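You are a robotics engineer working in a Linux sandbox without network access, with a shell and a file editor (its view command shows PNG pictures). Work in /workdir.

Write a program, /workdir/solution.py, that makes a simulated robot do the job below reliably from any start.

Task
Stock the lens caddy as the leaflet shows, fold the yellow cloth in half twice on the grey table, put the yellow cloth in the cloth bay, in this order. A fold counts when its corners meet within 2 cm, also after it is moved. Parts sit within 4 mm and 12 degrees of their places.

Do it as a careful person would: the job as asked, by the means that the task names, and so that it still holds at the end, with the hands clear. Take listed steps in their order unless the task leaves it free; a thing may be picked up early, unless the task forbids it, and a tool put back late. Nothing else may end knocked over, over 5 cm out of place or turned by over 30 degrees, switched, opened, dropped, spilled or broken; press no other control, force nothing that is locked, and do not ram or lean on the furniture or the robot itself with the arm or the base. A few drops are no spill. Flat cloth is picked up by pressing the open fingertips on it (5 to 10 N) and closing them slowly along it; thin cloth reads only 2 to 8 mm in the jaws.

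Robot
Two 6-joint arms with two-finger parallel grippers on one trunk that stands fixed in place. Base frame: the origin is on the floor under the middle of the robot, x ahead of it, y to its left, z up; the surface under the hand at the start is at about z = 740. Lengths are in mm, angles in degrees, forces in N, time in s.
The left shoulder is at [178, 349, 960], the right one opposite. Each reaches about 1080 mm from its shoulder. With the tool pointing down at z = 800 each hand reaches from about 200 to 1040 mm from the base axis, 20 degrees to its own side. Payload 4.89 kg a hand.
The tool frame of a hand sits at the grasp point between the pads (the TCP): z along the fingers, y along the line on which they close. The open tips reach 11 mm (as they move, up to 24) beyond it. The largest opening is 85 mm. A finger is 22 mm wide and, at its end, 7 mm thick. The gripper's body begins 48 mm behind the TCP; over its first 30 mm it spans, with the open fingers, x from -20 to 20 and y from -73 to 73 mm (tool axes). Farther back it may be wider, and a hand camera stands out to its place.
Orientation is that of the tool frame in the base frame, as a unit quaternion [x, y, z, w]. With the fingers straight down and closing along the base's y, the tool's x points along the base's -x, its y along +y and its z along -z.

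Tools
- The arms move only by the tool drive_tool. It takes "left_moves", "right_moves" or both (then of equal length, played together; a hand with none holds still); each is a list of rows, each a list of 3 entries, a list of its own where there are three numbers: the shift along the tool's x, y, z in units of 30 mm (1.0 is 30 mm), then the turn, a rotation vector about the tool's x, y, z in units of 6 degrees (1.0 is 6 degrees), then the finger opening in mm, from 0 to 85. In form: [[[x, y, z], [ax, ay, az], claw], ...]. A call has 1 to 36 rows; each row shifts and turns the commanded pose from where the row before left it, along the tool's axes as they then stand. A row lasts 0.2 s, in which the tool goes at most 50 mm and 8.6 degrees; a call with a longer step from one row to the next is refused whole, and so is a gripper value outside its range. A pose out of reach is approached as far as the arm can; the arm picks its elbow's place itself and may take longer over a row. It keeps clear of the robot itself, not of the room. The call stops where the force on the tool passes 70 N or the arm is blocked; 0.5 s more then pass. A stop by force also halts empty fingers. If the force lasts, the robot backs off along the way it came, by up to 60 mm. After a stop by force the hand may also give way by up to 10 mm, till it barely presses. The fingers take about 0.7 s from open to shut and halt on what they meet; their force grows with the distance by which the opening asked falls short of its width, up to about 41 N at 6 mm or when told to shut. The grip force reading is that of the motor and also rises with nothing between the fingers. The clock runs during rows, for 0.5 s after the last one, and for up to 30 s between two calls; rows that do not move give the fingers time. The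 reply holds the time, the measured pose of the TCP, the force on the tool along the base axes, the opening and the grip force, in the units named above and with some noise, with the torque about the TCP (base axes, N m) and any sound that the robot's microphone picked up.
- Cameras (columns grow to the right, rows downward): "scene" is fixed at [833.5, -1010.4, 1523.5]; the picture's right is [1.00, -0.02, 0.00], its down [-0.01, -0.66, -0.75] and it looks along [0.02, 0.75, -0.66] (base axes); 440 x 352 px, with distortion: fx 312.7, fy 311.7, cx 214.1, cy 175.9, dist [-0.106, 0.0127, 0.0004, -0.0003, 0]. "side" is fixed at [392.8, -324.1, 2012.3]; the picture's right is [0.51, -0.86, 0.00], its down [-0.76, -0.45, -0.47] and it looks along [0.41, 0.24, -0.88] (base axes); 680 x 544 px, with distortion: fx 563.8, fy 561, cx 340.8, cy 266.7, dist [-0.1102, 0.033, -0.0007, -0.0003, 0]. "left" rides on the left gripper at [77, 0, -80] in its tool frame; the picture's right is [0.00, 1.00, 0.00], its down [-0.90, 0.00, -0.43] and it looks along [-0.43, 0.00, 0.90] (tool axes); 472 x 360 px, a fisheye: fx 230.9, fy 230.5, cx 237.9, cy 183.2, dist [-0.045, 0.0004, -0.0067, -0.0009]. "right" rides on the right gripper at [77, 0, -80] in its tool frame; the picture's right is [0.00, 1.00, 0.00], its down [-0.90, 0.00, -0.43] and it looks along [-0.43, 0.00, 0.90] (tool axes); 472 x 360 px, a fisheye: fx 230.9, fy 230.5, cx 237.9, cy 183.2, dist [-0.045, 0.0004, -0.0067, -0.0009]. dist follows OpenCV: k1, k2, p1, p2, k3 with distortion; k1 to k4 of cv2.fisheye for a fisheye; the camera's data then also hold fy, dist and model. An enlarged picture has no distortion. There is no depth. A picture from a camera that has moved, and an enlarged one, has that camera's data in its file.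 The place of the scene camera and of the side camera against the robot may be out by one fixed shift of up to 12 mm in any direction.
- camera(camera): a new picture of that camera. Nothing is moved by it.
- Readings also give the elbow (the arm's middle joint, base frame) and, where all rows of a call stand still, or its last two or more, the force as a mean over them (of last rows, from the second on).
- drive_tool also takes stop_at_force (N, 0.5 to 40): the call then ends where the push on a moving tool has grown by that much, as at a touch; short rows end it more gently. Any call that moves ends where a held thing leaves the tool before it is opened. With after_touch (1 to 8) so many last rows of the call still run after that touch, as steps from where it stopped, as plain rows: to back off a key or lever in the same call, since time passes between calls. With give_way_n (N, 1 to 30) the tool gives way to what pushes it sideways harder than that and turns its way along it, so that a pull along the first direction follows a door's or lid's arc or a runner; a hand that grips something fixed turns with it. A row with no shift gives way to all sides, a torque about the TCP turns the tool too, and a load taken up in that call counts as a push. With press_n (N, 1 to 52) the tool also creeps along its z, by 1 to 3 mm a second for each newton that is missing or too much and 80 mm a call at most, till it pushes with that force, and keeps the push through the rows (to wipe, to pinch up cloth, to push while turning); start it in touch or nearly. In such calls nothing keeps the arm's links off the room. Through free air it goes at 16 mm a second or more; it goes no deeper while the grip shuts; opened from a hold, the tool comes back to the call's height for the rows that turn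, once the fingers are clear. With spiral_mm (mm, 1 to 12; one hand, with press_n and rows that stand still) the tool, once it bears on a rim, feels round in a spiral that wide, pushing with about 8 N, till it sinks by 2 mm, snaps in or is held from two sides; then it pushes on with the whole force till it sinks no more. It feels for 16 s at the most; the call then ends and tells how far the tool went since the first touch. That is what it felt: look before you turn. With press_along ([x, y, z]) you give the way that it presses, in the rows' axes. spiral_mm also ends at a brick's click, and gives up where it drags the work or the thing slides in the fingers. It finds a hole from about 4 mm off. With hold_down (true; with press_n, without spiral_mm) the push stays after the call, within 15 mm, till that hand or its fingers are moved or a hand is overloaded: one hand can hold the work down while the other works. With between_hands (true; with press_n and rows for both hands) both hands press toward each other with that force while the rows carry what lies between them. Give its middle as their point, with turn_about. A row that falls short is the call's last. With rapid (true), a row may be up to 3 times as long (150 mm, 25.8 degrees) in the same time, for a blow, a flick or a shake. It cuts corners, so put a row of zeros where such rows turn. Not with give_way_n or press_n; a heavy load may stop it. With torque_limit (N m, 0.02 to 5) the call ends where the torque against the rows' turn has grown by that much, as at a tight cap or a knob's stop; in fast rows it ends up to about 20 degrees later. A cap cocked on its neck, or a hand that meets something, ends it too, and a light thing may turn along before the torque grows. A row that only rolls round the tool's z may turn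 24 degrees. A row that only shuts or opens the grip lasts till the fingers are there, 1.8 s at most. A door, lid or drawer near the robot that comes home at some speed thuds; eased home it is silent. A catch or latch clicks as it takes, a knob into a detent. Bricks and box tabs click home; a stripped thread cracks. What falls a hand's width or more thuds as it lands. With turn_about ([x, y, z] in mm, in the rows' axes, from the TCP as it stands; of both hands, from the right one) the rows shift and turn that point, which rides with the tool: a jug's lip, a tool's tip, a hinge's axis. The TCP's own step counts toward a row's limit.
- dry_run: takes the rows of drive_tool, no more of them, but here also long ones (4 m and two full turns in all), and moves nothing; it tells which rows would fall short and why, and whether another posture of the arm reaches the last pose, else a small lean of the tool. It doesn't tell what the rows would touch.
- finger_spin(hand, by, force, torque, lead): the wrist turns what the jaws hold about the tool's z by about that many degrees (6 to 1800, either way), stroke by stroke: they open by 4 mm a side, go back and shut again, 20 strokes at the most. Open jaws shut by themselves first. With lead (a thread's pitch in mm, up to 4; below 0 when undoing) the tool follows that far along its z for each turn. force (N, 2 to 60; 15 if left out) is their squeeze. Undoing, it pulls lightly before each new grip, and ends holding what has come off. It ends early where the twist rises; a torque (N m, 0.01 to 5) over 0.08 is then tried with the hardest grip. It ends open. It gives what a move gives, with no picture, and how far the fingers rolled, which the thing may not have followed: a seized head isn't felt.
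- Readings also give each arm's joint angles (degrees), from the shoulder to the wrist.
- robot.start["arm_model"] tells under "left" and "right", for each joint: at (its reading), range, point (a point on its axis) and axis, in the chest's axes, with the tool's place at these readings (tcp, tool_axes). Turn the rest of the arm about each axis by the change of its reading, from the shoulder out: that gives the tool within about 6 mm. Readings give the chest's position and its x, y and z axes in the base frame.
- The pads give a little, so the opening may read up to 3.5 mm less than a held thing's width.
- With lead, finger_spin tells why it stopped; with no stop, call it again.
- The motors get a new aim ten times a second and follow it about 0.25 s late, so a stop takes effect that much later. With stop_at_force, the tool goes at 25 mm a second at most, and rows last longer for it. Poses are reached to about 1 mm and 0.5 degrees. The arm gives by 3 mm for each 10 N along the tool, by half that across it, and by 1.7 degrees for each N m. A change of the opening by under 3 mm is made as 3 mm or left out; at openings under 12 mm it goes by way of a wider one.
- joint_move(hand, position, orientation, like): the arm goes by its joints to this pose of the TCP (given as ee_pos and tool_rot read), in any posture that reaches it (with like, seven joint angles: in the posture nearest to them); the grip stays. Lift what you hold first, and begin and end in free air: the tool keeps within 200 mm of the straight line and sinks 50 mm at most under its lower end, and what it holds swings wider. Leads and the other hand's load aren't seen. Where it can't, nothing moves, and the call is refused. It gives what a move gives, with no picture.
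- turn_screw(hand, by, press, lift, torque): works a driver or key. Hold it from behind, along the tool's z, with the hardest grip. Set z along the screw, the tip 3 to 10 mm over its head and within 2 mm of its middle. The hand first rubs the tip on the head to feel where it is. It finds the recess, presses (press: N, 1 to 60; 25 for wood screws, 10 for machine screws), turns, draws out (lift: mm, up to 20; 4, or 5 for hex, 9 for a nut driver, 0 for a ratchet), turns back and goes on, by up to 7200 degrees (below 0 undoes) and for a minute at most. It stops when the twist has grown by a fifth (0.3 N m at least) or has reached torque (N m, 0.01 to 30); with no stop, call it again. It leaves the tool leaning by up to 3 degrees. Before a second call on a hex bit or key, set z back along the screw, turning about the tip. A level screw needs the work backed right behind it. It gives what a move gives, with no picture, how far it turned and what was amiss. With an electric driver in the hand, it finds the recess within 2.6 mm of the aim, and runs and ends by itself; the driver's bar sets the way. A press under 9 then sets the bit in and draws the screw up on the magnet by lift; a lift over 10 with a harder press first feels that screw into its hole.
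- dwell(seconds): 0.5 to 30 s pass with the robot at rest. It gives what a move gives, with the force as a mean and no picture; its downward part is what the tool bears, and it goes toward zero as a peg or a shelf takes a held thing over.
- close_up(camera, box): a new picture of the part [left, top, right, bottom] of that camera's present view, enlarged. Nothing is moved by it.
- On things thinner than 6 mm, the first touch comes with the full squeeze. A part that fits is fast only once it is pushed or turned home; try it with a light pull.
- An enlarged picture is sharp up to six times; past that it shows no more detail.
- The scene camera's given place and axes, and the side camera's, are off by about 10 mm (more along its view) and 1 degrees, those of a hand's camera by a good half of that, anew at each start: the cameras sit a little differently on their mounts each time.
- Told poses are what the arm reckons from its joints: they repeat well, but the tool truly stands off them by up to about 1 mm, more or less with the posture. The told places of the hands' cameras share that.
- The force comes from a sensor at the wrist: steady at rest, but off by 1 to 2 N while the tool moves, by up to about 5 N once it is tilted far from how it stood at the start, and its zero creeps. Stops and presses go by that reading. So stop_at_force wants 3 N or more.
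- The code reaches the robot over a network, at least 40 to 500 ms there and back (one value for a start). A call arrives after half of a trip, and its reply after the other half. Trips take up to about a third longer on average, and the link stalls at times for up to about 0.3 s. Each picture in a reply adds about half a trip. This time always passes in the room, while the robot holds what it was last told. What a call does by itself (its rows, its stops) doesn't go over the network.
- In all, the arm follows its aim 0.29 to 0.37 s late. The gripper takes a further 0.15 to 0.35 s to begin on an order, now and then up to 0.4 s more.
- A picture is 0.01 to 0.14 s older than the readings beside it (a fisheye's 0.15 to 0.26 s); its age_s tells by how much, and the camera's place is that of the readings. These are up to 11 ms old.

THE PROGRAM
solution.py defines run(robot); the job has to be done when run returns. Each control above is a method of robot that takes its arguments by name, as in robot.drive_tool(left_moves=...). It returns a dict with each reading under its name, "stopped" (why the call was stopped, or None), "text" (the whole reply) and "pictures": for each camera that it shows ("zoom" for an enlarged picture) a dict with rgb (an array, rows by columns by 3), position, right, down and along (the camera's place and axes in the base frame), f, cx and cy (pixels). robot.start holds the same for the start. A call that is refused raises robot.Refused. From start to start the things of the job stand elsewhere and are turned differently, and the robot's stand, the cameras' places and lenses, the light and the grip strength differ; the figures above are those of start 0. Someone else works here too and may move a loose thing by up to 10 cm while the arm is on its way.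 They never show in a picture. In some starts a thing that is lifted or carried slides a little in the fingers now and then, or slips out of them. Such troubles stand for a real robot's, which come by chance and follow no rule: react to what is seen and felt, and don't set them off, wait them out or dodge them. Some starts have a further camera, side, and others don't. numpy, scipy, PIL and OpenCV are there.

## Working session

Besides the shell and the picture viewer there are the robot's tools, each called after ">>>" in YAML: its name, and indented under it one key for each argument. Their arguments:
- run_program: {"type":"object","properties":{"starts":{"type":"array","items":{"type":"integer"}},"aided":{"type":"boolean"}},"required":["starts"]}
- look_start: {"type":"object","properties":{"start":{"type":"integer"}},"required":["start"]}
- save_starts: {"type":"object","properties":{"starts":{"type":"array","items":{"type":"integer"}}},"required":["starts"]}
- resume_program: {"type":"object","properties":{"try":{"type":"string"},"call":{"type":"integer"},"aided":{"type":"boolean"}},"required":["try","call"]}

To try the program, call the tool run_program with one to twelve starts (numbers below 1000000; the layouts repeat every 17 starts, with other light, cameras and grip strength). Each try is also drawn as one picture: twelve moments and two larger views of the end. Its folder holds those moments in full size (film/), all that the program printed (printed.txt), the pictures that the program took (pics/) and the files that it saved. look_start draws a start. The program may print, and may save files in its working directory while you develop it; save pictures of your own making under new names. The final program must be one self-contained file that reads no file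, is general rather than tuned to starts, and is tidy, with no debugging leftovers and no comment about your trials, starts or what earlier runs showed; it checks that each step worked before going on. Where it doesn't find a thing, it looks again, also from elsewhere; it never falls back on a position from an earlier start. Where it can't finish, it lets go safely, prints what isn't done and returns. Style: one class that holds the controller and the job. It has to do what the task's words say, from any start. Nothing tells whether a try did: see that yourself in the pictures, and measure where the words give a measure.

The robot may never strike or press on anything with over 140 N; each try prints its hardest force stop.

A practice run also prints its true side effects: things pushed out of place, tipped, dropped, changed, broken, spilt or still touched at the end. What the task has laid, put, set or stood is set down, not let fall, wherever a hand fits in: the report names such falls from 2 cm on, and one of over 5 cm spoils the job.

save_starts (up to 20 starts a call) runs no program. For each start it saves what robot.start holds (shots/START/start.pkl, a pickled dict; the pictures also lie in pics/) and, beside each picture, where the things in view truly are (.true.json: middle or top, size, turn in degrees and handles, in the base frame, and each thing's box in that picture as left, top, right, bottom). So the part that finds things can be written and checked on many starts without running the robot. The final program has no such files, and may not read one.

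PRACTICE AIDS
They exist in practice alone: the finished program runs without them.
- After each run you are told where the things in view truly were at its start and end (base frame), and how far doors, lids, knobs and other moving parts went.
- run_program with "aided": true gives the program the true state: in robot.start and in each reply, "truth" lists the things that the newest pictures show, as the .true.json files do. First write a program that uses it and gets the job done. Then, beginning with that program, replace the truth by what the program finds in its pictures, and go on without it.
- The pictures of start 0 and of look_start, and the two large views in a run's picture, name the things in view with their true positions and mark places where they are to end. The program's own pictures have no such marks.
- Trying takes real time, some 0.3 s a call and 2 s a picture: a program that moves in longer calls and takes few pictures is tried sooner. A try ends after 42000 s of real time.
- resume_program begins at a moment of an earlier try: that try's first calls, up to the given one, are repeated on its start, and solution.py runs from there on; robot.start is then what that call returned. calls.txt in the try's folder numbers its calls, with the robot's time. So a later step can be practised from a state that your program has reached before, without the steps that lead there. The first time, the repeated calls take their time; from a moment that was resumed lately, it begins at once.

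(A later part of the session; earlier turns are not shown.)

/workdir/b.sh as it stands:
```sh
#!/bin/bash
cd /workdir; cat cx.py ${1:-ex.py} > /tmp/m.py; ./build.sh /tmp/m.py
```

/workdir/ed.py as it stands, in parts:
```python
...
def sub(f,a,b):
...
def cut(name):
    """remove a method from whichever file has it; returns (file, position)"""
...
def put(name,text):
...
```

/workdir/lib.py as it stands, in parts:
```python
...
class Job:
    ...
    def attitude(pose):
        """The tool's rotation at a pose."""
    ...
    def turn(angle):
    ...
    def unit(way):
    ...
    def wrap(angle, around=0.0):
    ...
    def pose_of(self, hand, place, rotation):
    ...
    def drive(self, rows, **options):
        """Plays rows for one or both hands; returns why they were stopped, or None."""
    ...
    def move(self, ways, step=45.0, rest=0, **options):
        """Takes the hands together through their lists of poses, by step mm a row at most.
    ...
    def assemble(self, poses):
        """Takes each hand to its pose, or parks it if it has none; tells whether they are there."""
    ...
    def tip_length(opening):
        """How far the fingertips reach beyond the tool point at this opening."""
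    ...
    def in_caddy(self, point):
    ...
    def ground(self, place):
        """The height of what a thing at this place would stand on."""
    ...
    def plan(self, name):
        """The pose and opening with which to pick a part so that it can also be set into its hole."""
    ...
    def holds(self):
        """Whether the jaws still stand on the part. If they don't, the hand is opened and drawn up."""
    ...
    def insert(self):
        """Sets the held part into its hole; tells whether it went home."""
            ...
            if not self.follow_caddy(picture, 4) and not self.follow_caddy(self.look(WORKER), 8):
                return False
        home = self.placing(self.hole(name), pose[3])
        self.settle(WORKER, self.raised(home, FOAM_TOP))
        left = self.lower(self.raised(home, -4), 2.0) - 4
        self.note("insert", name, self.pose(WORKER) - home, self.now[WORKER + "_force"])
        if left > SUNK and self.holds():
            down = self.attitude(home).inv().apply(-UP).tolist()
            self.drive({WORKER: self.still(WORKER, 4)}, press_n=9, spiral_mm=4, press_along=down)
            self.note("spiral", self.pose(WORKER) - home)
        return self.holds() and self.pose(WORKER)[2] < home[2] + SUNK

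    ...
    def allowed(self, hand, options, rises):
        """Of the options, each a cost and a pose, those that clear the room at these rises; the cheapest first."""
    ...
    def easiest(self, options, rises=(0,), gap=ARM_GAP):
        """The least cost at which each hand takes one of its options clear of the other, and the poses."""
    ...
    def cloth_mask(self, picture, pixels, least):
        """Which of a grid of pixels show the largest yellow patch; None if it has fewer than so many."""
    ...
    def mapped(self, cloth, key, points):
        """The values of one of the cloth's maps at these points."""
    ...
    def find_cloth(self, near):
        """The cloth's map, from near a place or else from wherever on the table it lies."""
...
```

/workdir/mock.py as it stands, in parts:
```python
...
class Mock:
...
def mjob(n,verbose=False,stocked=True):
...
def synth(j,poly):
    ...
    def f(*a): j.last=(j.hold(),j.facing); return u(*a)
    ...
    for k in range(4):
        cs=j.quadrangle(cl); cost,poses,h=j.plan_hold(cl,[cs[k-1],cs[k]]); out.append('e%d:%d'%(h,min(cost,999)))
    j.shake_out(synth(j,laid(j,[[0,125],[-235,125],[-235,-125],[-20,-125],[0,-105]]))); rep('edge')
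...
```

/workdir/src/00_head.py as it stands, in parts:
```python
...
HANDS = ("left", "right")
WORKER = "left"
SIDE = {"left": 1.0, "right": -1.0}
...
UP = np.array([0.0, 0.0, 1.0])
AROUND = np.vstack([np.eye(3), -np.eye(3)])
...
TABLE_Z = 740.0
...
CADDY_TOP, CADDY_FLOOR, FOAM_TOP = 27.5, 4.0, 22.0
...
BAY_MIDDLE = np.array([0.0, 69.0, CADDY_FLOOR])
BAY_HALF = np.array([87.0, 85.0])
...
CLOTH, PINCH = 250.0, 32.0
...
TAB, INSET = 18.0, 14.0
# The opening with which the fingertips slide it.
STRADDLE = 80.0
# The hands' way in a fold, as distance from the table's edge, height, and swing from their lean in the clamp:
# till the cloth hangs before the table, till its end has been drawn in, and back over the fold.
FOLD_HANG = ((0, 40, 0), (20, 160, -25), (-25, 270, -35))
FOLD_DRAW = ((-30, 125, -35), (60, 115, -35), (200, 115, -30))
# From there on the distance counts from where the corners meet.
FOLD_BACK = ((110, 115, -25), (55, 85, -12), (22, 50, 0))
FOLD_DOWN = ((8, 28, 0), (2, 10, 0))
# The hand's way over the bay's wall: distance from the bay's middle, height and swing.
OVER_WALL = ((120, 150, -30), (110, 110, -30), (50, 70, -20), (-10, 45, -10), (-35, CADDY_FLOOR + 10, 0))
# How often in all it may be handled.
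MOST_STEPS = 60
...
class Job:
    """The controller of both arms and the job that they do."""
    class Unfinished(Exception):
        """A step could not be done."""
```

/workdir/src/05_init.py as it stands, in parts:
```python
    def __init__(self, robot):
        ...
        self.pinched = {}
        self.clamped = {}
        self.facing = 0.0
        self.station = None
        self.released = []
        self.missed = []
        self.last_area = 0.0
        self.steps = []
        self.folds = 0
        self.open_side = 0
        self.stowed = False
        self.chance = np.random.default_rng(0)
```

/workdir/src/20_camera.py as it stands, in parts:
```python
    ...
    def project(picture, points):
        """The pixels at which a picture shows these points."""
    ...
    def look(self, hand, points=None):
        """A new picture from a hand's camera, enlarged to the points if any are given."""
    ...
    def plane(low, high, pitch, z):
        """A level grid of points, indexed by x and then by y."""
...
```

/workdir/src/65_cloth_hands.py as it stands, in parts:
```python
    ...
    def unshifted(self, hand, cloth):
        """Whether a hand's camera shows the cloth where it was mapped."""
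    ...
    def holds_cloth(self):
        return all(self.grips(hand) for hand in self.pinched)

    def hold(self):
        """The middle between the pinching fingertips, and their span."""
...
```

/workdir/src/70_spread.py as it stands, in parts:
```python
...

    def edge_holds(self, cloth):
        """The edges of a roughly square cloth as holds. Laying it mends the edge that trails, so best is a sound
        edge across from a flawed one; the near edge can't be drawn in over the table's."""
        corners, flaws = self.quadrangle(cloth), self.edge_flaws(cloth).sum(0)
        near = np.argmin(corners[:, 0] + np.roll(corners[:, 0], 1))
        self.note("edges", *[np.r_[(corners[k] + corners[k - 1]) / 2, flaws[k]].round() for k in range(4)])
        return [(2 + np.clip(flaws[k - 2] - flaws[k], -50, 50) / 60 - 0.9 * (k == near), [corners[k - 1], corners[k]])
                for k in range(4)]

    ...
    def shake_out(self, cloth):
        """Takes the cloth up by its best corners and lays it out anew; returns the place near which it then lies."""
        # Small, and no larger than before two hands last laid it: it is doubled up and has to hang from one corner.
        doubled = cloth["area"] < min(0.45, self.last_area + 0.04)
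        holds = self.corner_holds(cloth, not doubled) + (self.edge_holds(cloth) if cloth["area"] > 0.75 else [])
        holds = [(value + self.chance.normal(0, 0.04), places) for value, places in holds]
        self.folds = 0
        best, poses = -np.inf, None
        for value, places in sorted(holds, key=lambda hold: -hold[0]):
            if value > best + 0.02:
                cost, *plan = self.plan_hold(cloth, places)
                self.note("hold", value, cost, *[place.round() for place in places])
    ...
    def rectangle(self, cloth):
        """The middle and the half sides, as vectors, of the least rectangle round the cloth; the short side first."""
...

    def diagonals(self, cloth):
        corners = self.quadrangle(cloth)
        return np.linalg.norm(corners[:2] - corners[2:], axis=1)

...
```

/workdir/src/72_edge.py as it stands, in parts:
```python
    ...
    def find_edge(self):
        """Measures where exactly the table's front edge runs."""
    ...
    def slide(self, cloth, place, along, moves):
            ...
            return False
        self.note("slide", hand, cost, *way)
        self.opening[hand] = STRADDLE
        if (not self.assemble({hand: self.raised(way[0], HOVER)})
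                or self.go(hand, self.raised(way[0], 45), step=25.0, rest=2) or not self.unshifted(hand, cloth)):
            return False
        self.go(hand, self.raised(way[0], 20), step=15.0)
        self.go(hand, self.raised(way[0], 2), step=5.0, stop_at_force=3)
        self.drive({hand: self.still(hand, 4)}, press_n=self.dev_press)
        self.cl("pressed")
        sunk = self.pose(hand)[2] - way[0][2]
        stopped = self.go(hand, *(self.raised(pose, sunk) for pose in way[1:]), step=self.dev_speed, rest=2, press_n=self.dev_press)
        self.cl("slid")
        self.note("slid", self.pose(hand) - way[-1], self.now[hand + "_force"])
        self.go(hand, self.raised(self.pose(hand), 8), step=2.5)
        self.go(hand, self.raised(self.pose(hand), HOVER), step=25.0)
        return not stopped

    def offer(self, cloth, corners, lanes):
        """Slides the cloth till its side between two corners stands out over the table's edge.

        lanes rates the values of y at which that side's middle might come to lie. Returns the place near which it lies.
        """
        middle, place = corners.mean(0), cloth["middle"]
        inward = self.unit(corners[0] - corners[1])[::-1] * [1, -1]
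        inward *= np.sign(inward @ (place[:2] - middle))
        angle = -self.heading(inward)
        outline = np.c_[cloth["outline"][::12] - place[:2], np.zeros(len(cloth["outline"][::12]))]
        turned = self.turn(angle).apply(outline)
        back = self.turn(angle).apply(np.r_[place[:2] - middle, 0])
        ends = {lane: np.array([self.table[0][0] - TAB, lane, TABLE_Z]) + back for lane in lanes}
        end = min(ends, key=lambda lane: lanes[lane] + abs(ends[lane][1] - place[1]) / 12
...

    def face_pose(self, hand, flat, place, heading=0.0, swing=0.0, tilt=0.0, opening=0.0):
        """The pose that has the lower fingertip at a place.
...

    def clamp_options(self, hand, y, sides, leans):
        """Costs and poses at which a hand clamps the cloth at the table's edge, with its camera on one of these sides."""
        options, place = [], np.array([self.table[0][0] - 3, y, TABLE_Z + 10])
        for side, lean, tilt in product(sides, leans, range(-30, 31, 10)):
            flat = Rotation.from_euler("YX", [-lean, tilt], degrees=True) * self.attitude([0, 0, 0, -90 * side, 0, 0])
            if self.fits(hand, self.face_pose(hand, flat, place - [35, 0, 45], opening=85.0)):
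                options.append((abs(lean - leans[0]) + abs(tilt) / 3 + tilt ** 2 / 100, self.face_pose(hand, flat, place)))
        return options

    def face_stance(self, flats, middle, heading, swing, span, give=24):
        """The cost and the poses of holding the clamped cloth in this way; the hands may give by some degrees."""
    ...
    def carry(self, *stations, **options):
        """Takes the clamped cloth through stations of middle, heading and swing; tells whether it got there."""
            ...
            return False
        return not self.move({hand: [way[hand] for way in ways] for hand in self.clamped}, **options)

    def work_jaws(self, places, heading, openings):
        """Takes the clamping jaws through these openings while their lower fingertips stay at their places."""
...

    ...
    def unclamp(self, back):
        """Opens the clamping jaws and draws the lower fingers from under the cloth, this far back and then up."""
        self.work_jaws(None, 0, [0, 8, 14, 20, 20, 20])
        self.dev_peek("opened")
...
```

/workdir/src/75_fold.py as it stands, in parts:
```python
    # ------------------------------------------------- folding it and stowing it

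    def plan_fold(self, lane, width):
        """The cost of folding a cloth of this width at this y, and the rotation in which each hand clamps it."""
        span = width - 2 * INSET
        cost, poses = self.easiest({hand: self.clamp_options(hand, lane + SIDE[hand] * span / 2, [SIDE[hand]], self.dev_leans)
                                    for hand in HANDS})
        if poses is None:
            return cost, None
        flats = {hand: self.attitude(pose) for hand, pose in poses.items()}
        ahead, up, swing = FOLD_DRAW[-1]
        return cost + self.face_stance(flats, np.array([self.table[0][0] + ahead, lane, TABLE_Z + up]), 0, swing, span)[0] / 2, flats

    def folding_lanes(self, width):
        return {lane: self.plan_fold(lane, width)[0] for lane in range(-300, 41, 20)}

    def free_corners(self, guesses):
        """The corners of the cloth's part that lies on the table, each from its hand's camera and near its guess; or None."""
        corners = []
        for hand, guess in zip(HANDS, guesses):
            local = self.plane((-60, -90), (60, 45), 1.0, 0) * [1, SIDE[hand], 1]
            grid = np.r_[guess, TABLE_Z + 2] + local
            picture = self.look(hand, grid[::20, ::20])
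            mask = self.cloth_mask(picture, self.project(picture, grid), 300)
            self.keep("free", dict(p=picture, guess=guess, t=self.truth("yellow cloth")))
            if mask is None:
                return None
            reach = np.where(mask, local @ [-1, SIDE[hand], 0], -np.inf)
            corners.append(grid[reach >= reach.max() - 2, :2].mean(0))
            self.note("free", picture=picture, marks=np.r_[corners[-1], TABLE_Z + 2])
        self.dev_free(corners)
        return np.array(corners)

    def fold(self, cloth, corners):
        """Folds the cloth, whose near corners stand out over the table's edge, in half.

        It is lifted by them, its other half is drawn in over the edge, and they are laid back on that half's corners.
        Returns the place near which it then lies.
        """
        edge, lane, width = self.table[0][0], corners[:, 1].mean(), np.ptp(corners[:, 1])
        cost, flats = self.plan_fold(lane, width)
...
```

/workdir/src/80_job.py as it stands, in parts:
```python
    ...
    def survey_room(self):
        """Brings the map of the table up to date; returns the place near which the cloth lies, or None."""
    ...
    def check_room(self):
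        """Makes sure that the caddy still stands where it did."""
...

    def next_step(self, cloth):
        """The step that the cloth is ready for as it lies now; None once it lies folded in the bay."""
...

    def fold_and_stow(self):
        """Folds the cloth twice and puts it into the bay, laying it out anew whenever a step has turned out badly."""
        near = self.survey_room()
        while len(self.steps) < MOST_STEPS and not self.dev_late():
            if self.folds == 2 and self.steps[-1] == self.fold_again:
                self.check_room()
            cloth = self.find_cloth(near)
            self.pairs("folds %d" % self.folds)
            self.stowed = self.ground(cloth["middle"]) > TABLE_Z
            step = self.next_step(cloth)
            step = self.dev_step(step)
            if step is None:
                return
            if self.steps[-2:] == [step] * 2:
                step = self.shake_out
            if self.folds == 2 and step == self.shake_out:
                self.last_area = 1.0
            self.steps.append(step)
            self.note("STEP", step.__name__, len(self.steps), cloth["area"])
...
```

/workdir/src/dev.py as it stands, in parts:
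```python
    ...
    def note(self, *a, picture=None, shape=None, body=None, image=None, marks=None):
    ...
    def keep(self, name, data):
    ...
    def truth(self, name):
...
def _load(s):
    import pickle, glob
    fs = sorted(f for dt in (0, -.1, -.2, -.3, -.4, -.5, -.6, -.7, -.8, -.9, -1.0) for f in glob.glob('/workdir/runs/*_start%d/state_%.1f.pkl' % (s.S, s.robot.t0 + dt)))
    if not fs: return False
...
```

```bash
cd /workdir && grep -hE "laid False|left the tool|LOWERING" runs/04[0-5]_start*/log.txt | cut -c18-120 | sed 's/^c[0-9]* *//; s/row [0-9]*/row/' | sort | uniq -c | sort -rn | head; cp -r src src_old_0130; cat > /tmp/p.py <<'E'
import sys; sys.path.insert(0,'/workdir')
from ed import *
for n in ('edge_flaws','diagonals','flaw','stroke','true_up'): cut(n)
put('edge_holds','''
    def edge_holds(self, cloth):
        """The sides of a roughly square cloth as holds. The near one can't be drawn in over the table's edge."""
        return [(2 - 0.15 * min(3.0, self.flaw(cloth, side)) - 0.9 * (rank == 0), list(side))
                for rank, side in enumerate(self.sides(cloth))]
''')
put('quadrangle','''
    def sides(self, cloth):
        """The sides between the cloth's four outermost points, the nearest first; each has its left end first."""
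        _, short, long = (self.unit(way) for way in self.rectangle(cloth))
        reach = cloth["outline"] @ np.array([short - long, short + long, long - short, -long - short]).T
        corners = np.array([cloth["outline"][far > far.max() - 1.5].mean(0) for far in reach.T])
        sides = [side[np.argsort(-side[:, 1])] for side in np.stack([corners, np.roll(corners, 1, 0)], 1)]
        return sorted(sides, key=lambda side: side[:, 0].mean())

    def inward(self, cloth, side):
        """The way that leads from a side straight into the cloth."""
        way = self.unit(side[0] - side[1])[::-1] * [1, -1]
        return way * np.sign(way @ (cloth["middle"][:2] - side[0]))

    @staticmethod
    def bluntness(points, corner, ways):
        """By how many mm the points near a corner fall short of the square one that they span along two outward ways."""
        reach = points[np.linalg.norm(points - corner, axis=1) < 45] @ np.transpose(ways)
        return reach.max(0).sum() - reach.sum(1).max()

    def flaw(self, cloth, side):
        """How unlike a flat edge of the cloth, with both corners out, a side is. Up to 1 it will do."""
        line, inward = np.linspace(*side, 41), self.inward(cloth, side)
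        band = line[3:-3, None] + np.arange(7, 25, 2)[:, None] * inward
        raised = self.mapped(cloth, "height", band) - np.percentile(cloth["height"][cloth["depth"] > 10], 20)
        blunt = max(self.bluntness(cloth["outline"], corner, [-inward, self.unit(corner - line[20])]) for corner in side)
        flaws = (abs(np.linalg.norm(side[0] - side[1]) - 0.985 * CLOTH) / 11, blunt / 14, np.percentile(raised, 80) / 5.5,
                 np.abs(self.mapped(cloth, "depth", line)).max() / 14, np.percentile(self.mapped(cloth, "rough", band), 95) / 0.025)
        self.dev_side(side, flaws)
        return max(flaws)
''')
sub('72_edge.py','''        inward = self.unit(corners[0] - corners[1])[::-1] * [1, -1]
        inward *= np.sign(inward @ (place[:2] - middle))
        angle = -self.heading(inward)
''','''        angle = -self.heading(self.inward(cloth, corners))
        self.open_heading += angle
''')
sub('05_init.py','        self.open_side = 0\n','        self.open_heading = 0.0\n        self.misfolds = 0\n')
put('work_jaws','''
    def work_jaws(self, openings):
        """Takes the clamping jaws through these openings while their lower fingertips stay at their places."""
        rows = {}
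        for hand, flat in self.clamped.items():
            lower = -np.sign(flat.apply(AROUND[1])[0])
            tips = np.array([[0, lower * opening / 2, self.tip_length(opening)] for opening in [self.opening[hand], *openings]])
            rows[hand] = [[(-step / 30).tolist(), [0, 0, 0], float(opening)] for step, opening in zip(np.diff(tips, axis=0), openings)]
            self.opening[hand] = float(openings[-1])
        self.drive(rows)
''')
put('clamp','''
    def clamp(self, cloth, flats, lanes):
        """Shuts the jaws across the cloth where it stands out over the table's edge, each hand at its y.

        The lower finger comes up from below. Tells whether they hold it.
        """
        def at(ahead, up):
            return {hand: self.face_pose(hand, flat, np.array([self.table[0][0] + ahead, lanes[hand], TABLE_Z + up]), opening=85.0)
                    for hand, flat in flats.items()}

        def way(*steps):
            return {hand: [at(*step)[hand] for step in steps] for hand in flats}

        level = 3.0 + 2 * self.folds
        self.opening.update({hand: 85.0 for hand in flats})
        if (not self.assemble(at(-35, 70)) or self.move(way((-35, 10)), step=25.0, rest=2)
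                or not all(self.unshifted(hand, cloth) for hand in flats)):
            return False
        if (self.move(way((-35, -UNDER), (-12, -UNDER)), step=12.0) or self.move(way((-3, -UNDER)), step=4.0, rest=1, stop_at_force=6)
                or self.dev_peek("under") or self.move(way((-3, level)), step=5.0, rest=1, stop_at_force=6)):
            self.move(way((-35, -UNDER), (-35, 70)), step=15.0)
            return False
        self.dev_peek("risen")
        self.clamped = flats
        self.station = np.r_[self.table[0][0] - 3, np.mean(list(lanes.values())), TABLE_Z + level, 0, 0, np.ptp(list(lanes.values()))]
        self.work_jaws(np.r_[np.arange(77, 20, -8), 15, 9, np.zeros(7)])
        self.dev_peek("shut")
        self.note("clamped", self.folds, *[x for hand in flats for x in (hand, self.width(hand), self.now[hand + "_grip_force"], self.now[hand + "_force"])])
        if not self.holds_cloth():
            self.unclamp(32)
        return bool(self.clamped)
''')
sub('72_edge.py','self.work_jaws(None, 0, [0, 8, 14, 20, 20, 20])','self.work_jaws([0, 8, 14, 20, 20, 20])')
sub('72_edge.py','        return not self.move({hand: [way[hand] for way in ways] for hand in self.clamped}, **options)\n',
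 '        return not self.move({hand: [way[hand] for way in ways] for hand in self.clamped}, **options) and self.holds_cloth()\n')
sub('65_cloth_hands.py','for hand in self.pinched)\n\n    def hold(','for hand in self.pinched or self.clamped)\n\n    def hold(')
sub('72_edge.py','''    def clamp_options(self, hand, y, sides, leans):''','''    def clamp_options(self, hand, y, sides):''')
sub('72_edge.py','product(sides, leans, range(-30, 31, 10))','product(sides, (42, 38, 34), range(-30, 31, 10))')
sub('72_edge.py','(abs(lean - leans[0]) + abs(tilt) / 3','((42 - lean) ** 2 / 4 + abs(tilt) / 3')
sub('72_edge.py','step=self.dev_speed, rest=2, press_n=self.dev_press','step=8.0, rest=2, press_n=9')
sub('72_edge.py','press_n=self.dev_press','press_n=9')
sub('72_edge.py','''    def work_jaws(''','''    def stations(self, way, origin, heading=0.0):
        """The stations of a way that is given as steps ahead and up, and swings, from a place and along a heading."""
        return [(origin + self.turn(heading).apply([ahead, 0, up]), heading, swing) for ahead, up, swing in way]

    def work_jaws(''')
sub('00_head.py','''# The opening with which the fingertips slide it.
STRADDLE = 80.0
''','''# The opening with which the fingertips slide it, and how far below the table's top the lower one comes in to clamp it.
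STRADDLE, UNDER = 80.0, 35.0
''')
sub('00_head.py','''FOLD_DOWN = ((8, 28, 0), (2, 10, 0))
''','''FOLD_DOWN = ((10, 28, 0), (4, 10, 0))
# Where a fold is given up: on to lay it out flat, or, if it has slipped from a hand, up and down over the table.
LAY_OUT = ((245, 55, -40), (262, 22, -48), (266, 10, -48))
SET_DOWN = ((0, 370, -30), (110, 370, -30), (110, 200, -30), (200, 15, -35))
''')
sub('00_head.py','OVER_WALL = ((120, 150, -30), (110, 110, -30), (50, 70, -20), (-10, 45, -10), (-35, CADDY_FLOOR + 10, 0))',
 'OVER_WALL = ((120, 235, -35), (120, 150, -35), (110, 110, -35), (50, 70, -28), (-10, 45, -18), (-35, CADDY_FLOOR + 10, -10))')
open('/workdir/src/75_fold.py','w').write('''    # ------------------------------------------------- folding it and stowing it

    def plan_fold(self, lane, width):
        """The cost of folding a cloth of this width at this y, and the rotation in which each hand clamps it."""
        span = width - 2 * INSET
        cost, poses = self.easiest({hand: self.clamp_options(hand, lane + SIDE[hand] * span / 2, [SIDE[hand]]) for hand in HANDS})
        if poses is None:
            return cost, None
        flats = {hand: self.attitude(pose) for hand, pose in poses.items()}
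        farthest = self.stations(FOLD_DRAW, np.array([self.table[0][0], lane, TABLE_Z]))[-1]
        return cost + self.face_stance(flats, *farthest, span)[0] / 2, flats

    def free_corners(self, guesses):
        """The corners of the cloth's part that lies on the table, each from its hand's camera and near its guess.

        Returns them and by how many mm they miss being square corners at those places.
        """
        corners, misses = [], []
        for hand, guess in zip(HANDS, guesses):
            grid = np.r_[guess, TABLE_Z + 2] + self.plane((-60, -90), (60, 45), 1.0, 0) * [1, SIDE[hand], 1]
            picture = self.look(hand, grid[::20, ::20])
            mask = self.cloth_mask(picture, self.project(picture, grid), 300)
            self.keep("free", dict(p=picture, guess=guess, t=self.truth("yellow cloth")))
            if mask is None:
                return guesses, np.inf
            points, ways = grid[mask, :2], np.diag([-1, SIDE[hand]])
            reach = points @ ways.sum(0)
            corners.append(points[reach >= reach.max() - 2].mean(0))
            misses.append(self.bluntness(points, corners[-1], ways))
            self.note("free", picture=picture, marks=np.r_[corners[-1], TABLE_Z + 2])
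        shifts = corners - guesses
        self.dev_free(corners, misses, shifts)
        return np.array(corners), max(*misses, abs(shifts[0, 1] - shifts[1, 1]), shifts[:, 0].max() - 2)

    def fold(self, cloth, side):
        """Folds the cloth, whose near side stands out over the table's edge, in half.

        It is lifted by that side's corners and its other half is drawn in over the edge, which smooths it.
        If that half's corners lie well, the held ones are laid back on them. Returns the place near which it then lies.
        """
        origin, width = np.array([self.table[0][0], side[:, 1].mean(), TABLE_Z]), np.ptp(side[:, 1])
        cost, flats = self.plan_fold(origin[1], width)
        self.note("fold", cost, side - [origin[0], 0], *[self.pose_of(hand, origin, flat)[3:] for hand, flat in (flats or {}).items()])
        if flats is None or not self.clamp(cloth, flats, {hand: origin[1] + SIDE[hand] * (width / 2 - INSET) for hand in HANDS}):
            return cloth["middle"]
        tabs = np.c_[origin[0] - 3 - side[:, 0], [0, 0]]
        free = np.c_[np.full(2, origin[0] + TRAILING), side[:, 1]] + tabs
        folded = (self.carry(*self.stations(FOLD_HANG, origin), step=20.0, rest=5) and not self.dev_peek("hang")
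                  and self.carry(*self.stations(FOLD_DRAW, origin), step=18.0, rest=3))
        for way, step, most in ((FOLD_BACK, 12.0, 13 + 8 * self.slack()), (FOLD_DOWN, 5.0, 30)):
            if folded:
                self.dev_peek("look")
                free, miss = self.free_corners(free)
                meeting = np.r_[(free + tabs).mean(0), TABLE_Z + 3 * self.folds]
                heading = self.heading((free + tabs)[0] - (free + tabs)[1]) - 90
                folded = miss < most and self.carry(*self.stations(way, meeting, heading), step=step, rest=3)
        self.dev_peek("placed")
        self.open_heading = self.open_heading if self.folds else 180.0
        self.folds = (self.folds + 1) * folded
        if not folded:
            return self.give_up(origin)
        self.unclamp(32)
        return self.station[:3] + [50, 0, 0]

    def give_up(self, origin):
        """Lays the clamped cloth down behind a place on the table's edge; returns the place near which it then lies."""
        self.misfolds += 1
        self.note("GIVE UP", *[self.width(hand) for hand in self.clamped])
        for station in self.stations(LAY_OUT if len(self.clamped) > 1 and self.holds_cloth() else SET_DOWN, origin):
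            self.carry(station, step=15.0)
        self.unclamp(0)
        return origin + [140, 0, 0]

    def misfit(self, cloth):
        """How far the cloth's outline is from that of a neatly folded one. Up to 1 it will do."""
        seen = 2 * np.linalg.norm(self.rectangle(cloth)[1:], axis=1)
        gaps = (seen.prod() - cloth["area"] * CLOTH ** 2) / seen.sum()
        self.note("misfit", seen, gaps, cloth["area"], np.percentile(cloth["height"][cloth["depth"] > 4], [5, 50, 95, 99]))
        sides, leeway = ([128, 253], [9, 16]) if self.folds == 1 else ([128, 132], [11, 13])
        return max(*(np.abs(seen - sides) / leeway), gaps / 9)

    def plan_stow(self, lane, aside):
        """The cost, the hand's rotation in the clamp and the stations of stowing the cloth, held this far aside of its middle."""
        best = np.inf, None, None
        for cost, pose, _ in islice(self.allowed(WORKER, self.clamp_options(WORKER, lane + aside, (1, -1)), (0,)), 12):
            flats = {WORKER: self.attitude(pose)}
            for way in self.caddy[1].apply(AROUND[[0, 1, 3]]):
                middle = self.in_caddy(BAY_MIDDLE * [1, 1, 0]) + aside * np.cross(UP, way)
                stations = self.stations(OVER_WALL, middle, self.wrap(self.heading(way), -30))
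                total = cost + 3 * self.face_stance(flats, *stations[-1], 0)[0]
                if total < best[0]:
                    total += sum(self.face_stance(flats, *station, 0)[0] for station in stations[:3:2]) / 2
                    best = min(best, (total, flats, stations), key=lambda plan: plan[0])
        return best

    def stow(self, cloth, side):
        """Takes the folded cloth by its open side, which stands out over the table's edge, and lays it into the bay.

        Returns the place near which it then lies.
        """
        self.check_room()
        origin = np.array([self.table[0][0], side[:, 1].mean(), TABLE_Z])
        aside = self.dev_aside * np.sin(np.radians(self.open_heading))
        cost, flats, stations = self.plan_stow(origin[1], aside)
        self.note("stow", cost, aside, side - [origin[0], 0], flats and self.pose_of(WORKER, origin, flats[WORKER])[3:], stations and stations[-1])
        if flats is None or not self.clamp(cloth, flats, {WORKER: origin[1] + aside}):
            return cloth["middle"]
        if not (self.carry(*self.stations(STOW_LIFT, origin + [0, aside, 0]), step=15.0, rest=3) and not self.dev_peek("hang")
                and self.carry(*stations[:2], step=20.0, rest=3)):
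            return self.give_up(origin)
        self.dev_peek("wall")
        self.carry(*stations[2:], step=10.0, rest=2)
        self.dev_peek("placed")
        self.unclamp(14)
        return self.in_caddy(BAY_MIDDLE)

    def in_bay(self, cloth):
        """Whether the cloth lies on the bay's floor, within its walls."""
        outline = np.c_[cloth["outline"], np.full(len(cloth["outline"]), TABLE_Z)]
        local = self.caddy[1].inv().apply(outline - self.caddy[0]) - BAY_MIDDLE
        self.note("in bay", local[:, :2].min(0), local[:, :2].max(0))
        return (np.abs(local[:, :2]) < BAY_HALF + 2).all()

''')
sub('00_head.py','''# From there on the distance''','''# That leaves its end this far from the edge, and farther by as much as the jaws hold of it.
TRAILING = 25.0
# From there on the distance''')
sub('00_head.py','''# The hand's way over the bay's wall''','''# The hand's way up with the folded cloth.
STOW_LIFT = ((-3, 35, 0), (50, 150, -25), (60, 235, -35))
# The hand's way over the bay's wall''')
put('next_step','''
    def slack(self):
        """By what share the demands on the cloth are eased, as the steps that are left run out."""
        return np.interp(len(self.steps), [MOST_STEPS / 2, MOST_STEPS], [0, 0.6])

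    def side_to_take(self, cloth):
        """The side by which the cloth can be folded or stowed as it lies now; None if it has to be laid out anew."""
        sides = self.sides(cloth)
        if self.folds:
            fit = self.misfit(cloth) < 1 + self.slack() and not self.stowed
            return next((side for side in sides if fit and np.linalg.norm(side[0] - side[1]) < 0.75 * CLOTH), None)
        offered = self.steps[-1:] == [self.offer]
        flaws = np.array([self.flaw(cloth, side) for side in sides]) * [0.7 if offered else 1, 1.2, 1.2, 1.2]
        fit = flaws.min() < 1 + self.slack() and cloth["area"] > 0.72 and self.misfolds < 2
        return sides[0 if flaws[0] < 1 else flaws.argmin()] if fit else None

    def next_step(self, cloth):
        """The step that the cloth is ready for, and the side that it concerns."""
        side = self.side_to_take(cloth)
        if side is not None:
            ready = (np.abs(self.table[0][0] - side[:, 0] - TAB) < 7).all()
            step = self.offer if not ready else self.stow if self.folds == 2 else self.fold
            if self.steps[-3:] != [step] * 3:
                return step, side
        return (self.shake_out,)
''')
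put('fold_and_stow','''
    def fold_and_stow(self):
        """Folds the cloth twice and puts it into the bay, laying it out anew whenever a step has turned out badly."""
        self.find_edge()
        near = self.survey_room()
        while len(self.steps) < MOST_STEPS and not self.dev_late():
            cloth = self.find_cloth(near)
            self.pairs("folds %d" % self.folds)
            self.stowed = self.ground(cloth["middle"]) > TABLE_Z
            if self.stowed and self.folds == 2 and self.in_bay(cloth) and self.misfit(cloth) < 1.5 + self.slack():
                return
            step, *side = self.next_step(cloth)
            self.steps.append(step)
            self.note("STEP", step.__name__, len(self.steps), cloth["area"])
            self.dev_step(step)
            near = step(cloth, *side)
        raise self.Unfinished("the cloth could not be folded neatly")
''')
sub('70_spread.py','''        self.folds = 0
''','''        self.folds = self.misfolds = 0
''')
sub('70_spread.py','doubled = cloth["area"] < min(0.45, self.last_area + 0.04)','doubled = cloth["area"] < min(0.45, self.last_area + 0.04) or self.folds == 2')
sub('72_edge.py','''    def offer(self, cloth, corners, lanes):
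        """Slides the cloth till its side between two corners stands out over the table's edge.

        lanes rates the values of y at which that side's middle might come to lie. Returns the place near which it lies.
        """
        middle, place = corners.mean(0), cloth["middle"]
''','''    def offer(self, cloth, corners):
        """Slides the cloth till a side stands out over the table's edge, where the hands can best take it.

        Returns the place near which it then lies.
        """
        middle, place = corners.mean(0), cloth["middle"]
        lanes = {lane: self.plan_fold(lane, CLOTH / (1 + self.folds))[0] for lane in range(-300, 41, 20)} if self.folds < 2 else {middle[1]: 0}
''')
s=open('/workdir/src/dev.py').read()
s+='''def _side(s, side, flaws):
    if s.truth('yellow cloth'): s.note('SIDE', side, np.array(flaws), 'true', np.linalg.norm(s.tq()[None, :, :2] - side[:, None], axis=-1).min(1))
def _free(s, corners, misses, shifts):
    if not s.truth('yellow cloth'): return s.note('free corners', s.folds, 'blunt', np.array(misses), 'shifts', shifts)
    q = s.tq(); s.note('free corners', s.folds, 'blunt', np.array(misses), 'shifts', shifts, 'err', *[(q[np.argsort(np.linalg.norm(q[:, :2] - c, axis=1))[:1 + s.folds]] - np.r_[c, 740]) for c in corners])
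Job.dev_side, Job.dev_free = _side, _free
'''
open('/workdir/src/dev.py','w').write(s)
E
python3 /tmp/p.py && grep -n "true_up\|def stroke\|quadrangle\|folding_lanes\|dev_leans" src/*.py; tail -5 src/70_spread.py; tail -c 300 src/80_job.py; cat mock.py | head -70
```

```text
      6   stop stopped in row (left hand): the held thing left the tool; the commanded pose is now the measu
      6   laid False 0.00 1.90
      5   stop stopped in row (left hand): the held thing left the tool; the commanded pose is now the measur
      4   stop stopped in row (right hand): the held thing left the tool; the commanded pose is now the measu
      3   laid False 2.00 0.00
      3   laid False 0.00 2.10
      3   laid False 0.00 2.00
      2  stop stopped in row (left hand): the held thing left the tool; the commanded pose is now the measure
      2   laid False 2.90 0.00
      2   laid False 2.40 0.00
src/dev.py:121:Job.dev_press, Job.dev_speed, Job.dev_leans, Job.dev_aside, Job.dev_shots = 4, 8.0, (40, 35, 30), 15.0, ()
        flaws = (abs(np.linalg.norm(side[0] - side[1]) - 0.985 * CLOTH) / 11, blunt / 14, np.percentile(raised, 80) / 5.5,
                 np.abs(self.mapped(cloth, "depth", line)).max() / 14, np.percentile(self.mapped(cloth, "rough", band), 95) / 0.025)
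        self.dev_side(side, flaws)
        return max(flaws)

          step, *side = self.next_step(cloth)
            self.steps.append(step)
            self.note("STEP", step.__name__, len(self.steps), cloth["area"])
            self.dev_step(step)
            near = step(cloth, *side)
        raise self.Unfinished("the cloth could not be folded neatly")

from devlib import *
import json, time
class Mock:
    Refused=Exception
    def __init__(s,n):
        s.start=dict(pickle.load(open(f'/workdir/shots/{n%17}/start.pkl','rb'))); T={}
        for f in glob.glob(f'/workdir/shots/{n%17}/pics/*.true.json'):
            t=json.load(open(f)); t=t if isinstance(t,list) else t.get('things',t)
            for x in t: T[x['name']]=x
        s.seen=T; s.now=dict(s.start); s.calls=0; s.job=None; s.worst=[99,99,99]
    def drive_tool(s,**k):
        s.calls+=1; now=dict(s.now,stopped=None,text='')
        n=len(k.get('left_moves') or k['right_moves']); assert 1<=n<=36
        for i in range(n):
            for h in HANDS:
                if h+'_moves' in k:
                    assert len(k[h+'_moves'])==n
                    d,a,g=k[h+'_moves'][i]; assert np.linalg.norm(d)*30<=50*(1+2*k.get('rapid',0)) and np.linalg.norm(a)*6<=8.6,(d,a)
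                    R=Rotation.from_quat(now[h+'_tool_rot']); now[h+'_ee_pos']=now[h+'_ee_pos']+R.apply(np.array(d)*30.); now[h+'_tool_rot']=(R*Rotation.from_rotvec(np.array(a)*6.,degrees=True)).as_quat(); now[h+'_gripper_width']=max(g,1.5)
            j=s.job; P={h:j.pose_of(h,now[h+'_ee_pos'],Rotation.from_quat(now[h+'_tool_rot'])) for h in HANDS}; B={h:j.limbs(h,P[h]) for h in HANDS}
            s.worst=np.minimum(s.worst,[j.apart(*B.values()),min(j.apart(b,j.clutter) for b in B.values()),min(j.spare_reach(h,P[h]) for h in HANDS)])
            if getattr(s,'loud',0) and (j.apart(*B.values())<12 or min(j.apart(b,j.clutter) for b in B.values())<-4 or min(j.spare_reach(h,P[h]) for h in HANDS)<-20):
                import traceback; print('  BAD',[f.name for f in traceback.extract_stack()[1:-3]],i,'/',n,int(j.apart(*B.values())),[int(j.apart(b,j.clutter)) for b in B.values()],[int(j.spare_reach(h,P[h])) for h in HANDS],*[p.round().astype(int) for p in P.values()])
            now['time_s']+=.2
            if k.get('stop_at_force')==3.5 and np.linalg.norm(now['left_ee_pos']-now['right_ee_pos'])>225: now['stopped']='force'; break
        now['time_s']+=.8; s.now=now; return now
def mjob(n,verbose=False,stocked=True):
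    r=Mock(n); j=Job(r); r.job=j
    j.note=(lambda *a,**k:print(*[np.round(x,1) if isinstance(x,(float,np.ndarray)) else x for x in a])) if verbose else (lambda *a,**k:None); j.keep=lambda *a,**k:None
    if stocked:
        cd=r.seen['lens caddy']
        for nm,p in PARTS.items(): r.seen[nm]=dict(centre=np.array(cd['centre'])+j.turn(cd['yaw']).apply([*p['hole'][:2],0]))
    j.dev_setup(); j.unshifted=lambda *a:True; j.dev_hang=lambda:True; j.cl=lambda *a:None; j.dev_trust=lambda c:1.0; j.park('left'); j.park('right'); r.worst=[99,99,99]
    return j
def synth(j,poly):
    poly=np.array(poly,float)[:,:2]; mid=np.r_[poly.mean(0),742.]; g=j.plane(mid-280,mid+280,1.,742)
    m=np.zeros(g.shape[:2],np.uint8); cv2.fillPoly(m,[np.round(poly-g[0,0,:2])[:,::-1].astype(np.int32)],1); m=m>0
    o=np.concatenate([np.linspace(a,b,int(np.linalg.norm(a-b)),endpoint=False) for a,b in zip(poly,np.roll(poly,-1,0))])
    return dict(origin=g[0,0,:2],depth=ndimage.distance_transform_edt(m)-ndimage.distance_transform_edt(~m),rough=0.*m,height=0.*m,grid=g,outline=o,middle=g[m].mean(0),area=m.sum()/62500,whole=True)

def spy(j):
    u=j.unpinch
    def f(*a): j.last=(j.hold(),j.facing); return u(*a)
    j.unpinch=f
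def laid(j,pts):
    (m,sp),h=j.last; return m[:2]+j.turn(h).apply(np.c_[pts,np.zeros(len(pts))])[:,:2]
if __name__=='__main__':
  for n in map(int,sys.argv[2:]):
    j=mjob(n,sys.argv[1]=='v',sys.argv[1]!='u'); spy(j); j.robot.loud=sys.argv[1]=='l'; t=time.time(); out=[]
    def rep(tag): (m,sp),h=j.last; out.append('%s %s h%d w%s'%(tag,m[:2].astype(int),h,np.array(j.robot.worst).astype(int))); j.robot.worst=[99,99,99]
    c=np.array(j.robot.seen['yellow cloth']['centre'])[:2]
    j.shake_out(synth(j,c+[[0,-120],[35,-80],[35,40],[0,110],[-35,40],[-35,-80]])); rep('a')
    j.shake_out(synth(j,laid(j,[[15,125],[-235,125],[-235,-125],[-100,-125],[15,-60]]))); rep('b')
    cl=synth(j,laid(j,[[15,125],[-235,125],[-235,-125],[15,-125]])); assert j.flaw(cl)<4
    for k in range(4):
        cs=j.quadrangle(cl); cost,poses,h=j.plan_hold(cl,[cs[k-1],cs[k]]); out.append('e%d:%d'%(h,min(cost,999)))
    j.shake_out(synth(j,laid(j,[[0,125],[-235,125],[-235,-125],[-20,-125],[0,-105]]))); rep('edge')
    cl=synth(j,laid(j,[[15,135],[-235,125],[-235,-125],[15,-115]]))
    j.true_up(cl); rep('iron')
    j.fold_across(cl); rep('f%d'%j.folds); cl=synth(j,laid(j,[[10,125],[-115,125],[-115,-125],[10,-125]]))
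    j.fold_again(cl); rep('f%d s%d'%(j.folds,j.open_side))
    cl=synth(j,laid(j,[[10,62],[-115,62],[-115,-62],[10,-62]]))
    j.stow(cl); rep('stow %d'%np.linalg.norm(j.last[0][0]-j.in_caddy(BAY_MIDDLE))); cl=synth(j,laid(j,[[10,60],[-110,60],[-110,-60],[10,-60]])); assert j.in_bay(cl)
    j.last_area=1.0; j.shake_out(cl); rep('out')
    print(n,j.table[0].astype(int),'cpu %d sim %d'%(time.time()-t,j.now['time_s']),*out,sep='|',flush=True)
```

```bash
cd /workdir && cat > mock2.py <<'E'
from mock import *
for n in map(int,sys.argv[2:]):
    j=mjob(n,sys.argv[1]=='v',sys.argv[1]!='u'); j.robot.loud=sys.argv[1]=='l'; t=time.time(); out=[]; j.dev_peek=lambda *a:None; j.check_room=lambda:None; j.dev_side=lambda *a:None
    j.table[0][0]-=4.7; e=j.table[0][0]
    def rep(tag): out.append('%s w%s'%(tag,np.array(j.robot.worst).astype(int))); j.robot.worst=[99,99,99]
    def ft(f): return [j.pose_of(h,np.array([e,0,0]),r)[3:].round().astype(int).tolist() for h,r in f.items()]
    rect=lambda x0,x1,y,w:np.array([[x0,y+w/2],[x0,y-w/2],[x1,y-w/2],[x1,y+w/2]])
    car=j.carry
    def carry(*a,**k):
        ok=car(*a,**k)
        if not ok: out.append('FAIL%s'%(np.r_[a[-1]]-[e,0,740,0,0]).astype(int))
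        return ok
    j.carry=carry
    q=rect(e+25,e+275,-260,250); y=j.offer(synth(j,q),q[:2])[1]; rep('offer %d'%y)
    j.free_corners=lambda g:(g,99)
    q=rect(e-18,e+232,y,250); j.fold(synth(j,q),q[:2]); rep('giveup')
    q=rect(e+35,e+285,y,250); y=j.offer(synth(j,q),q[[3,2]])[1]; rep('turn %d'%y)
    j.free_corners=lambda g:(g,0)
    q=rect(e-18,e+232,y,250); c,f=j.plan_fold(y,250); j.fold(synth(j,q),q[:2]); rep('fold%d c%d %s'%(j.folds,c,ft(f)[0]))
    q=rect(e+35,e+160,y,250); y=j.offer(synth(j,q),q[[0,3]])[1]; rep('offer %d'%y)
    q=rect(e-18,e+232,y,125); c,f=j.plan_fold(y,125); j.fold(synth(j,q),q[:2]); rep('fold%d c%d %s'%(j.folds,c,ft(f)[0]))
    q=rect(e+35,e+160,y,125); y=j.offer(synth(j,q),q[:2])[1]; rep('offer %d'%y)
    q=rect(e-18,e+107,y,125); c,f,st=j.plan_stow(y,-15); j.stow(synth(j,q),q[:2]); rep('stow c%d %s h%d'%(min(c,999),f and ft(f),st[0][1] if st else 999))
    print(n,j.table[0].astype(int),'cpu %d sim %d'%(time.time()-t,j.now['time_s']),*out,sep='|',flush=True)
E
./b.sh e18.py && (python3 mock2.py q 0 2 4 6 8 10 12 14 16 > /tmp/m0.txt 2>&1 & python3 mock2.py q 1 3 5 7 9 11 13 15 > /tmp/m1.txt 2>&1; wait); cat /tmp/m0.txt /tmp/m1.txt | sed 's/  */ /g; s/, /,/g'
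```

```text
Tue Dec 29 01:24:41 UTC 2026
0|[ 602 -640]|cpu 7 sim 246|offer -260 w[99 99 99]|FAIL[ 266 -260 10 0 -48]|giveup w[95 -4 -1]|turn -260 w[99 99 99]|fold1 c0 [-90,0,42] w[99 65 0]|offer -259 w[99 89 99]|fold2 c8 [-97,7,42] w[43 99 0]|offer -259 w[52 99 99]|stow c17 [[96,8,-38]] h-106 w[32 4 0]
2|[ 502 -740]|cpu 7 sim 274|offer -200 w[99 99 99]|FAIL[ 265 -200 10 0 -48]|giveup w[99 -2 -1]|turn -199 w[99 67 -1]|fold1 c4 [-90,0,42] w[78 99 0]|offer -199 w[99 99 31]|fold2 c12 [-97,7,42] w[43 99 4]|offer -199 w[51 99 39]|stow c12 [[90,0,-38]] h-91 w[99 2 3]
4|[ 402 -690]|cpu 7 sim 276|offer -100 w[99 99 99]|giveup w[57 19 -3]|turn -99 w[61 72 99]|fold1 c4 [-90,0,42] w[57 99 -3]|offer -79 w[58 99 19]|fold2 c16 [-96,8,38] w[43 99 2]|offer -79 w[51 99 26]|stow c10 [[90,0,-38]] h-89 w[99 3 28]
6|[ 552 -690]|cpu 6 sim 244|offer -260 w[99 99 99]|FAIL[ 266 -260 10 0 -48]|giveup w[99 -3 -1]|turn -260 w[99 99 99]|fold1 c0 [-90,0,42] w[99 66 -2]|offer -259 w[99 89 55]|fold2 c8 [-97,7,42] w[43 99 25]|offer -259 w[52 99 58]|stow c13 [[-90,0,38]] h8 w[83 2 5]
8|[ 452 -640]|cpu 7 sim 278|offer -120 w[99 99 99]|giveup w[57 -4 0]|turn -119 w[99 68 66]|fold1 c4 [-90,0,42] w[57 99 0]|offer -119 w[58 99 42]|fold2 c16 [-96,8,38] w[43 99 5]|offer -120 w[51 99 36]|stow c10 [[90,0,-38]] h-112 w[99 2 27]
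10|[ 502 -740]|cpu 7 sim 274|offer -200 w[99 99 99]|FAIL[ 265 -200 10 0 -48]|giveup w[99 -2 -1]|turn -199 w[99 67 -1]|fold1 c4 [-90,0,42] w[78 99 0]|offer -199 w[99 99 31]|fold2 c12 [-97,7,42] w[43 99 4]|offer -199 w[51 99 39]|stow c11 [[90,0,-38]] h-91 w[99 2 0]
12|[ 552 -790]|cpu 6 sim 242|offer -260 w[99 99 99]|FAIL[ 266 -260 10 0 -48]|giveup w[99 -4 -1]|turn -260 w[99 99 99]|fold1 c0 [-90,0,42] w[99 65 -2]|offer -259 w[99 99 55]|fold2 c8 [-97,7,42] w[43 99 26]|offer -259 w[52 99 58]|stow c24 [[-97,7,42]] h34 w[99 4 0]
14|[ 552 -740]|cpu 6 sim 242|offer -260 w[99 99 99]|FAIL[ 266 -260 10 0 -48]|giveup w[99 -3 -1]|turn -260 w[99 99 99]|fold1 c0 [-90,0,42] w[99 66 -2]|offer -259 w[99 89 55]|fold2 c8 [-97,7,42] w[43 99 26]|offer -259 w[52 99 58]|stow c13 [[90,0,-42]] h-87 w[85 3 2]
16|[ 502 -690]|cpu 6 sim 279|offer -200 w[99 99 99]|FAIL[ 265 -200 10 0 -48]|giveup w[99 -2 -1]|turn -199 w[99 66 -1]|fold1 c4 [-90,0,42] w[78 99 0]|offer -199 w[99 93 31]|fold2 c12 [-97,7,42] w[43 99 4]|offer -199 w[51 99 39]|stow c10 [[-90,0,38]] h101 w[99 2 29]
1|[ 452 -740]|cpu 7 sim 275|offer -120 w[99 99 99]|giveup w[57 13 0]|turn -119 w[61 92 66]|fold1 c4 [-90,0,42] w[57 75 0]|offer -119 w[58 99 42]|fold2 c16 [-96,8,38] w[43 99 5]|offer -120 w[51 99 36]|stow c10 [[90,0,-38]] h-105 w[99 2 26]
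3|[ 552 -640]|cpu 6 sim 247|offer -260 w[99 99 99]|FAIL[ 266 -260 10 0 -48]|giveup w[99 -4 -1]|turn -260 w[99 99 99]|fold1 c0 [-90,0,42] w[99 65 -2]|offer -259 w[99 89 55]|fold2 c8 [-97,7,42] w[43 99 25]|offer -259 w[52 99 58]|stow c13 [[-90,0,38]] h-4 w[83 2 2]
5|[ 552 -740]|cpu 7 sim 242|offer -260 w[99 99 99]|FAIL[ 266 -260 10 0 -48]|giveup w[99 -3 -1]|turn -260 w[99 99 99]|fold1 c0 [-90,0,42] w[99 66 -2]|offer -259 w[99 89 55]|fold2 c8 [-97,7,42] w[43 99 26]|offer -259 w[52 99 58]|stow c15 [[90,0,-38]] h-86 w[83 3 1]
7|[ 402 -790]|cpu 7 sim 275|offer -140 w[99 99 99]|giveup w[55 6 -2]|turn -139 w[62 87 99]|fold1 c19 [-96,8,38] w[55 62 -2]|offer -79 w[54 79 23]|fold2 c16 [-96,8,38] w[43 64 2]|offer -79 w[51 55 26]|stow c10 [[90,0,-38]] h-92 w[99 2 28]
9|[ 452 -790]|cpu 7 sim 275|offer -220 w[99 99 99]|giveup w[49 2 -1]|turn -219 w[63 58 41]|fold1 c31 [-97,7,42] w[49 60 -1]|offer -159 w[46 70 32]|fold2 c30 [-102,16,36] w[43 61 7]|offer -160 w[47 59 37]|stow c11 [[90,0,-38]] h-82 w[78 3 1]
11|[ 502 -740]|cpu 6 sim 271|offer -240 w[99 99 99]|FAIL[ 265 -240 10 0 -48]|giveup w[57 -5 0]|turn -239 w[61 62 -2]|fold1 c8 [-90,0,42] w[58 99 0]|offer -239 w[57 97 35]|fold2 c14 [-104,15,44] w[38 99 5]|offer -239 w[42 99 40]|stow c15 [[-90,0,42]] h-16 w[72 5 1]
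13|[ 552 -690]|cpu 6 sim 244|offer -260 w[99 99 99]|FAIL[ 266 -260 10 0 -48]|giveup w[99 -3 -1]|turn -260 w[99 99 99]|fold1 c0 [-90,0,42] w[99 66 -2]|offer -259 w[99 89 55]|fold2 c8 [-97,7,42] w[43 99 26]|offer -259 w[52 99 58]|stow c13 [[90,0,-38]] h-86 w[83 2 0]
15|[ 552 -790]|cpu 6 sim 242|offer -260 w[99 99 99]|FAIL[ 266 -260 10 0 -48]|giveup w[99 -4 -1]|turn -260 w[99 99 99]|fold1 c0 [-90,0,42] w[99 65 -2]|offer -259 w[99 99 55]|fold2 c8 [-97,7,42] w[43 99 25]|offer -259 w[52 99 58]|stow c23 [[-97,7,42]] h0 w[99 5 0]
```

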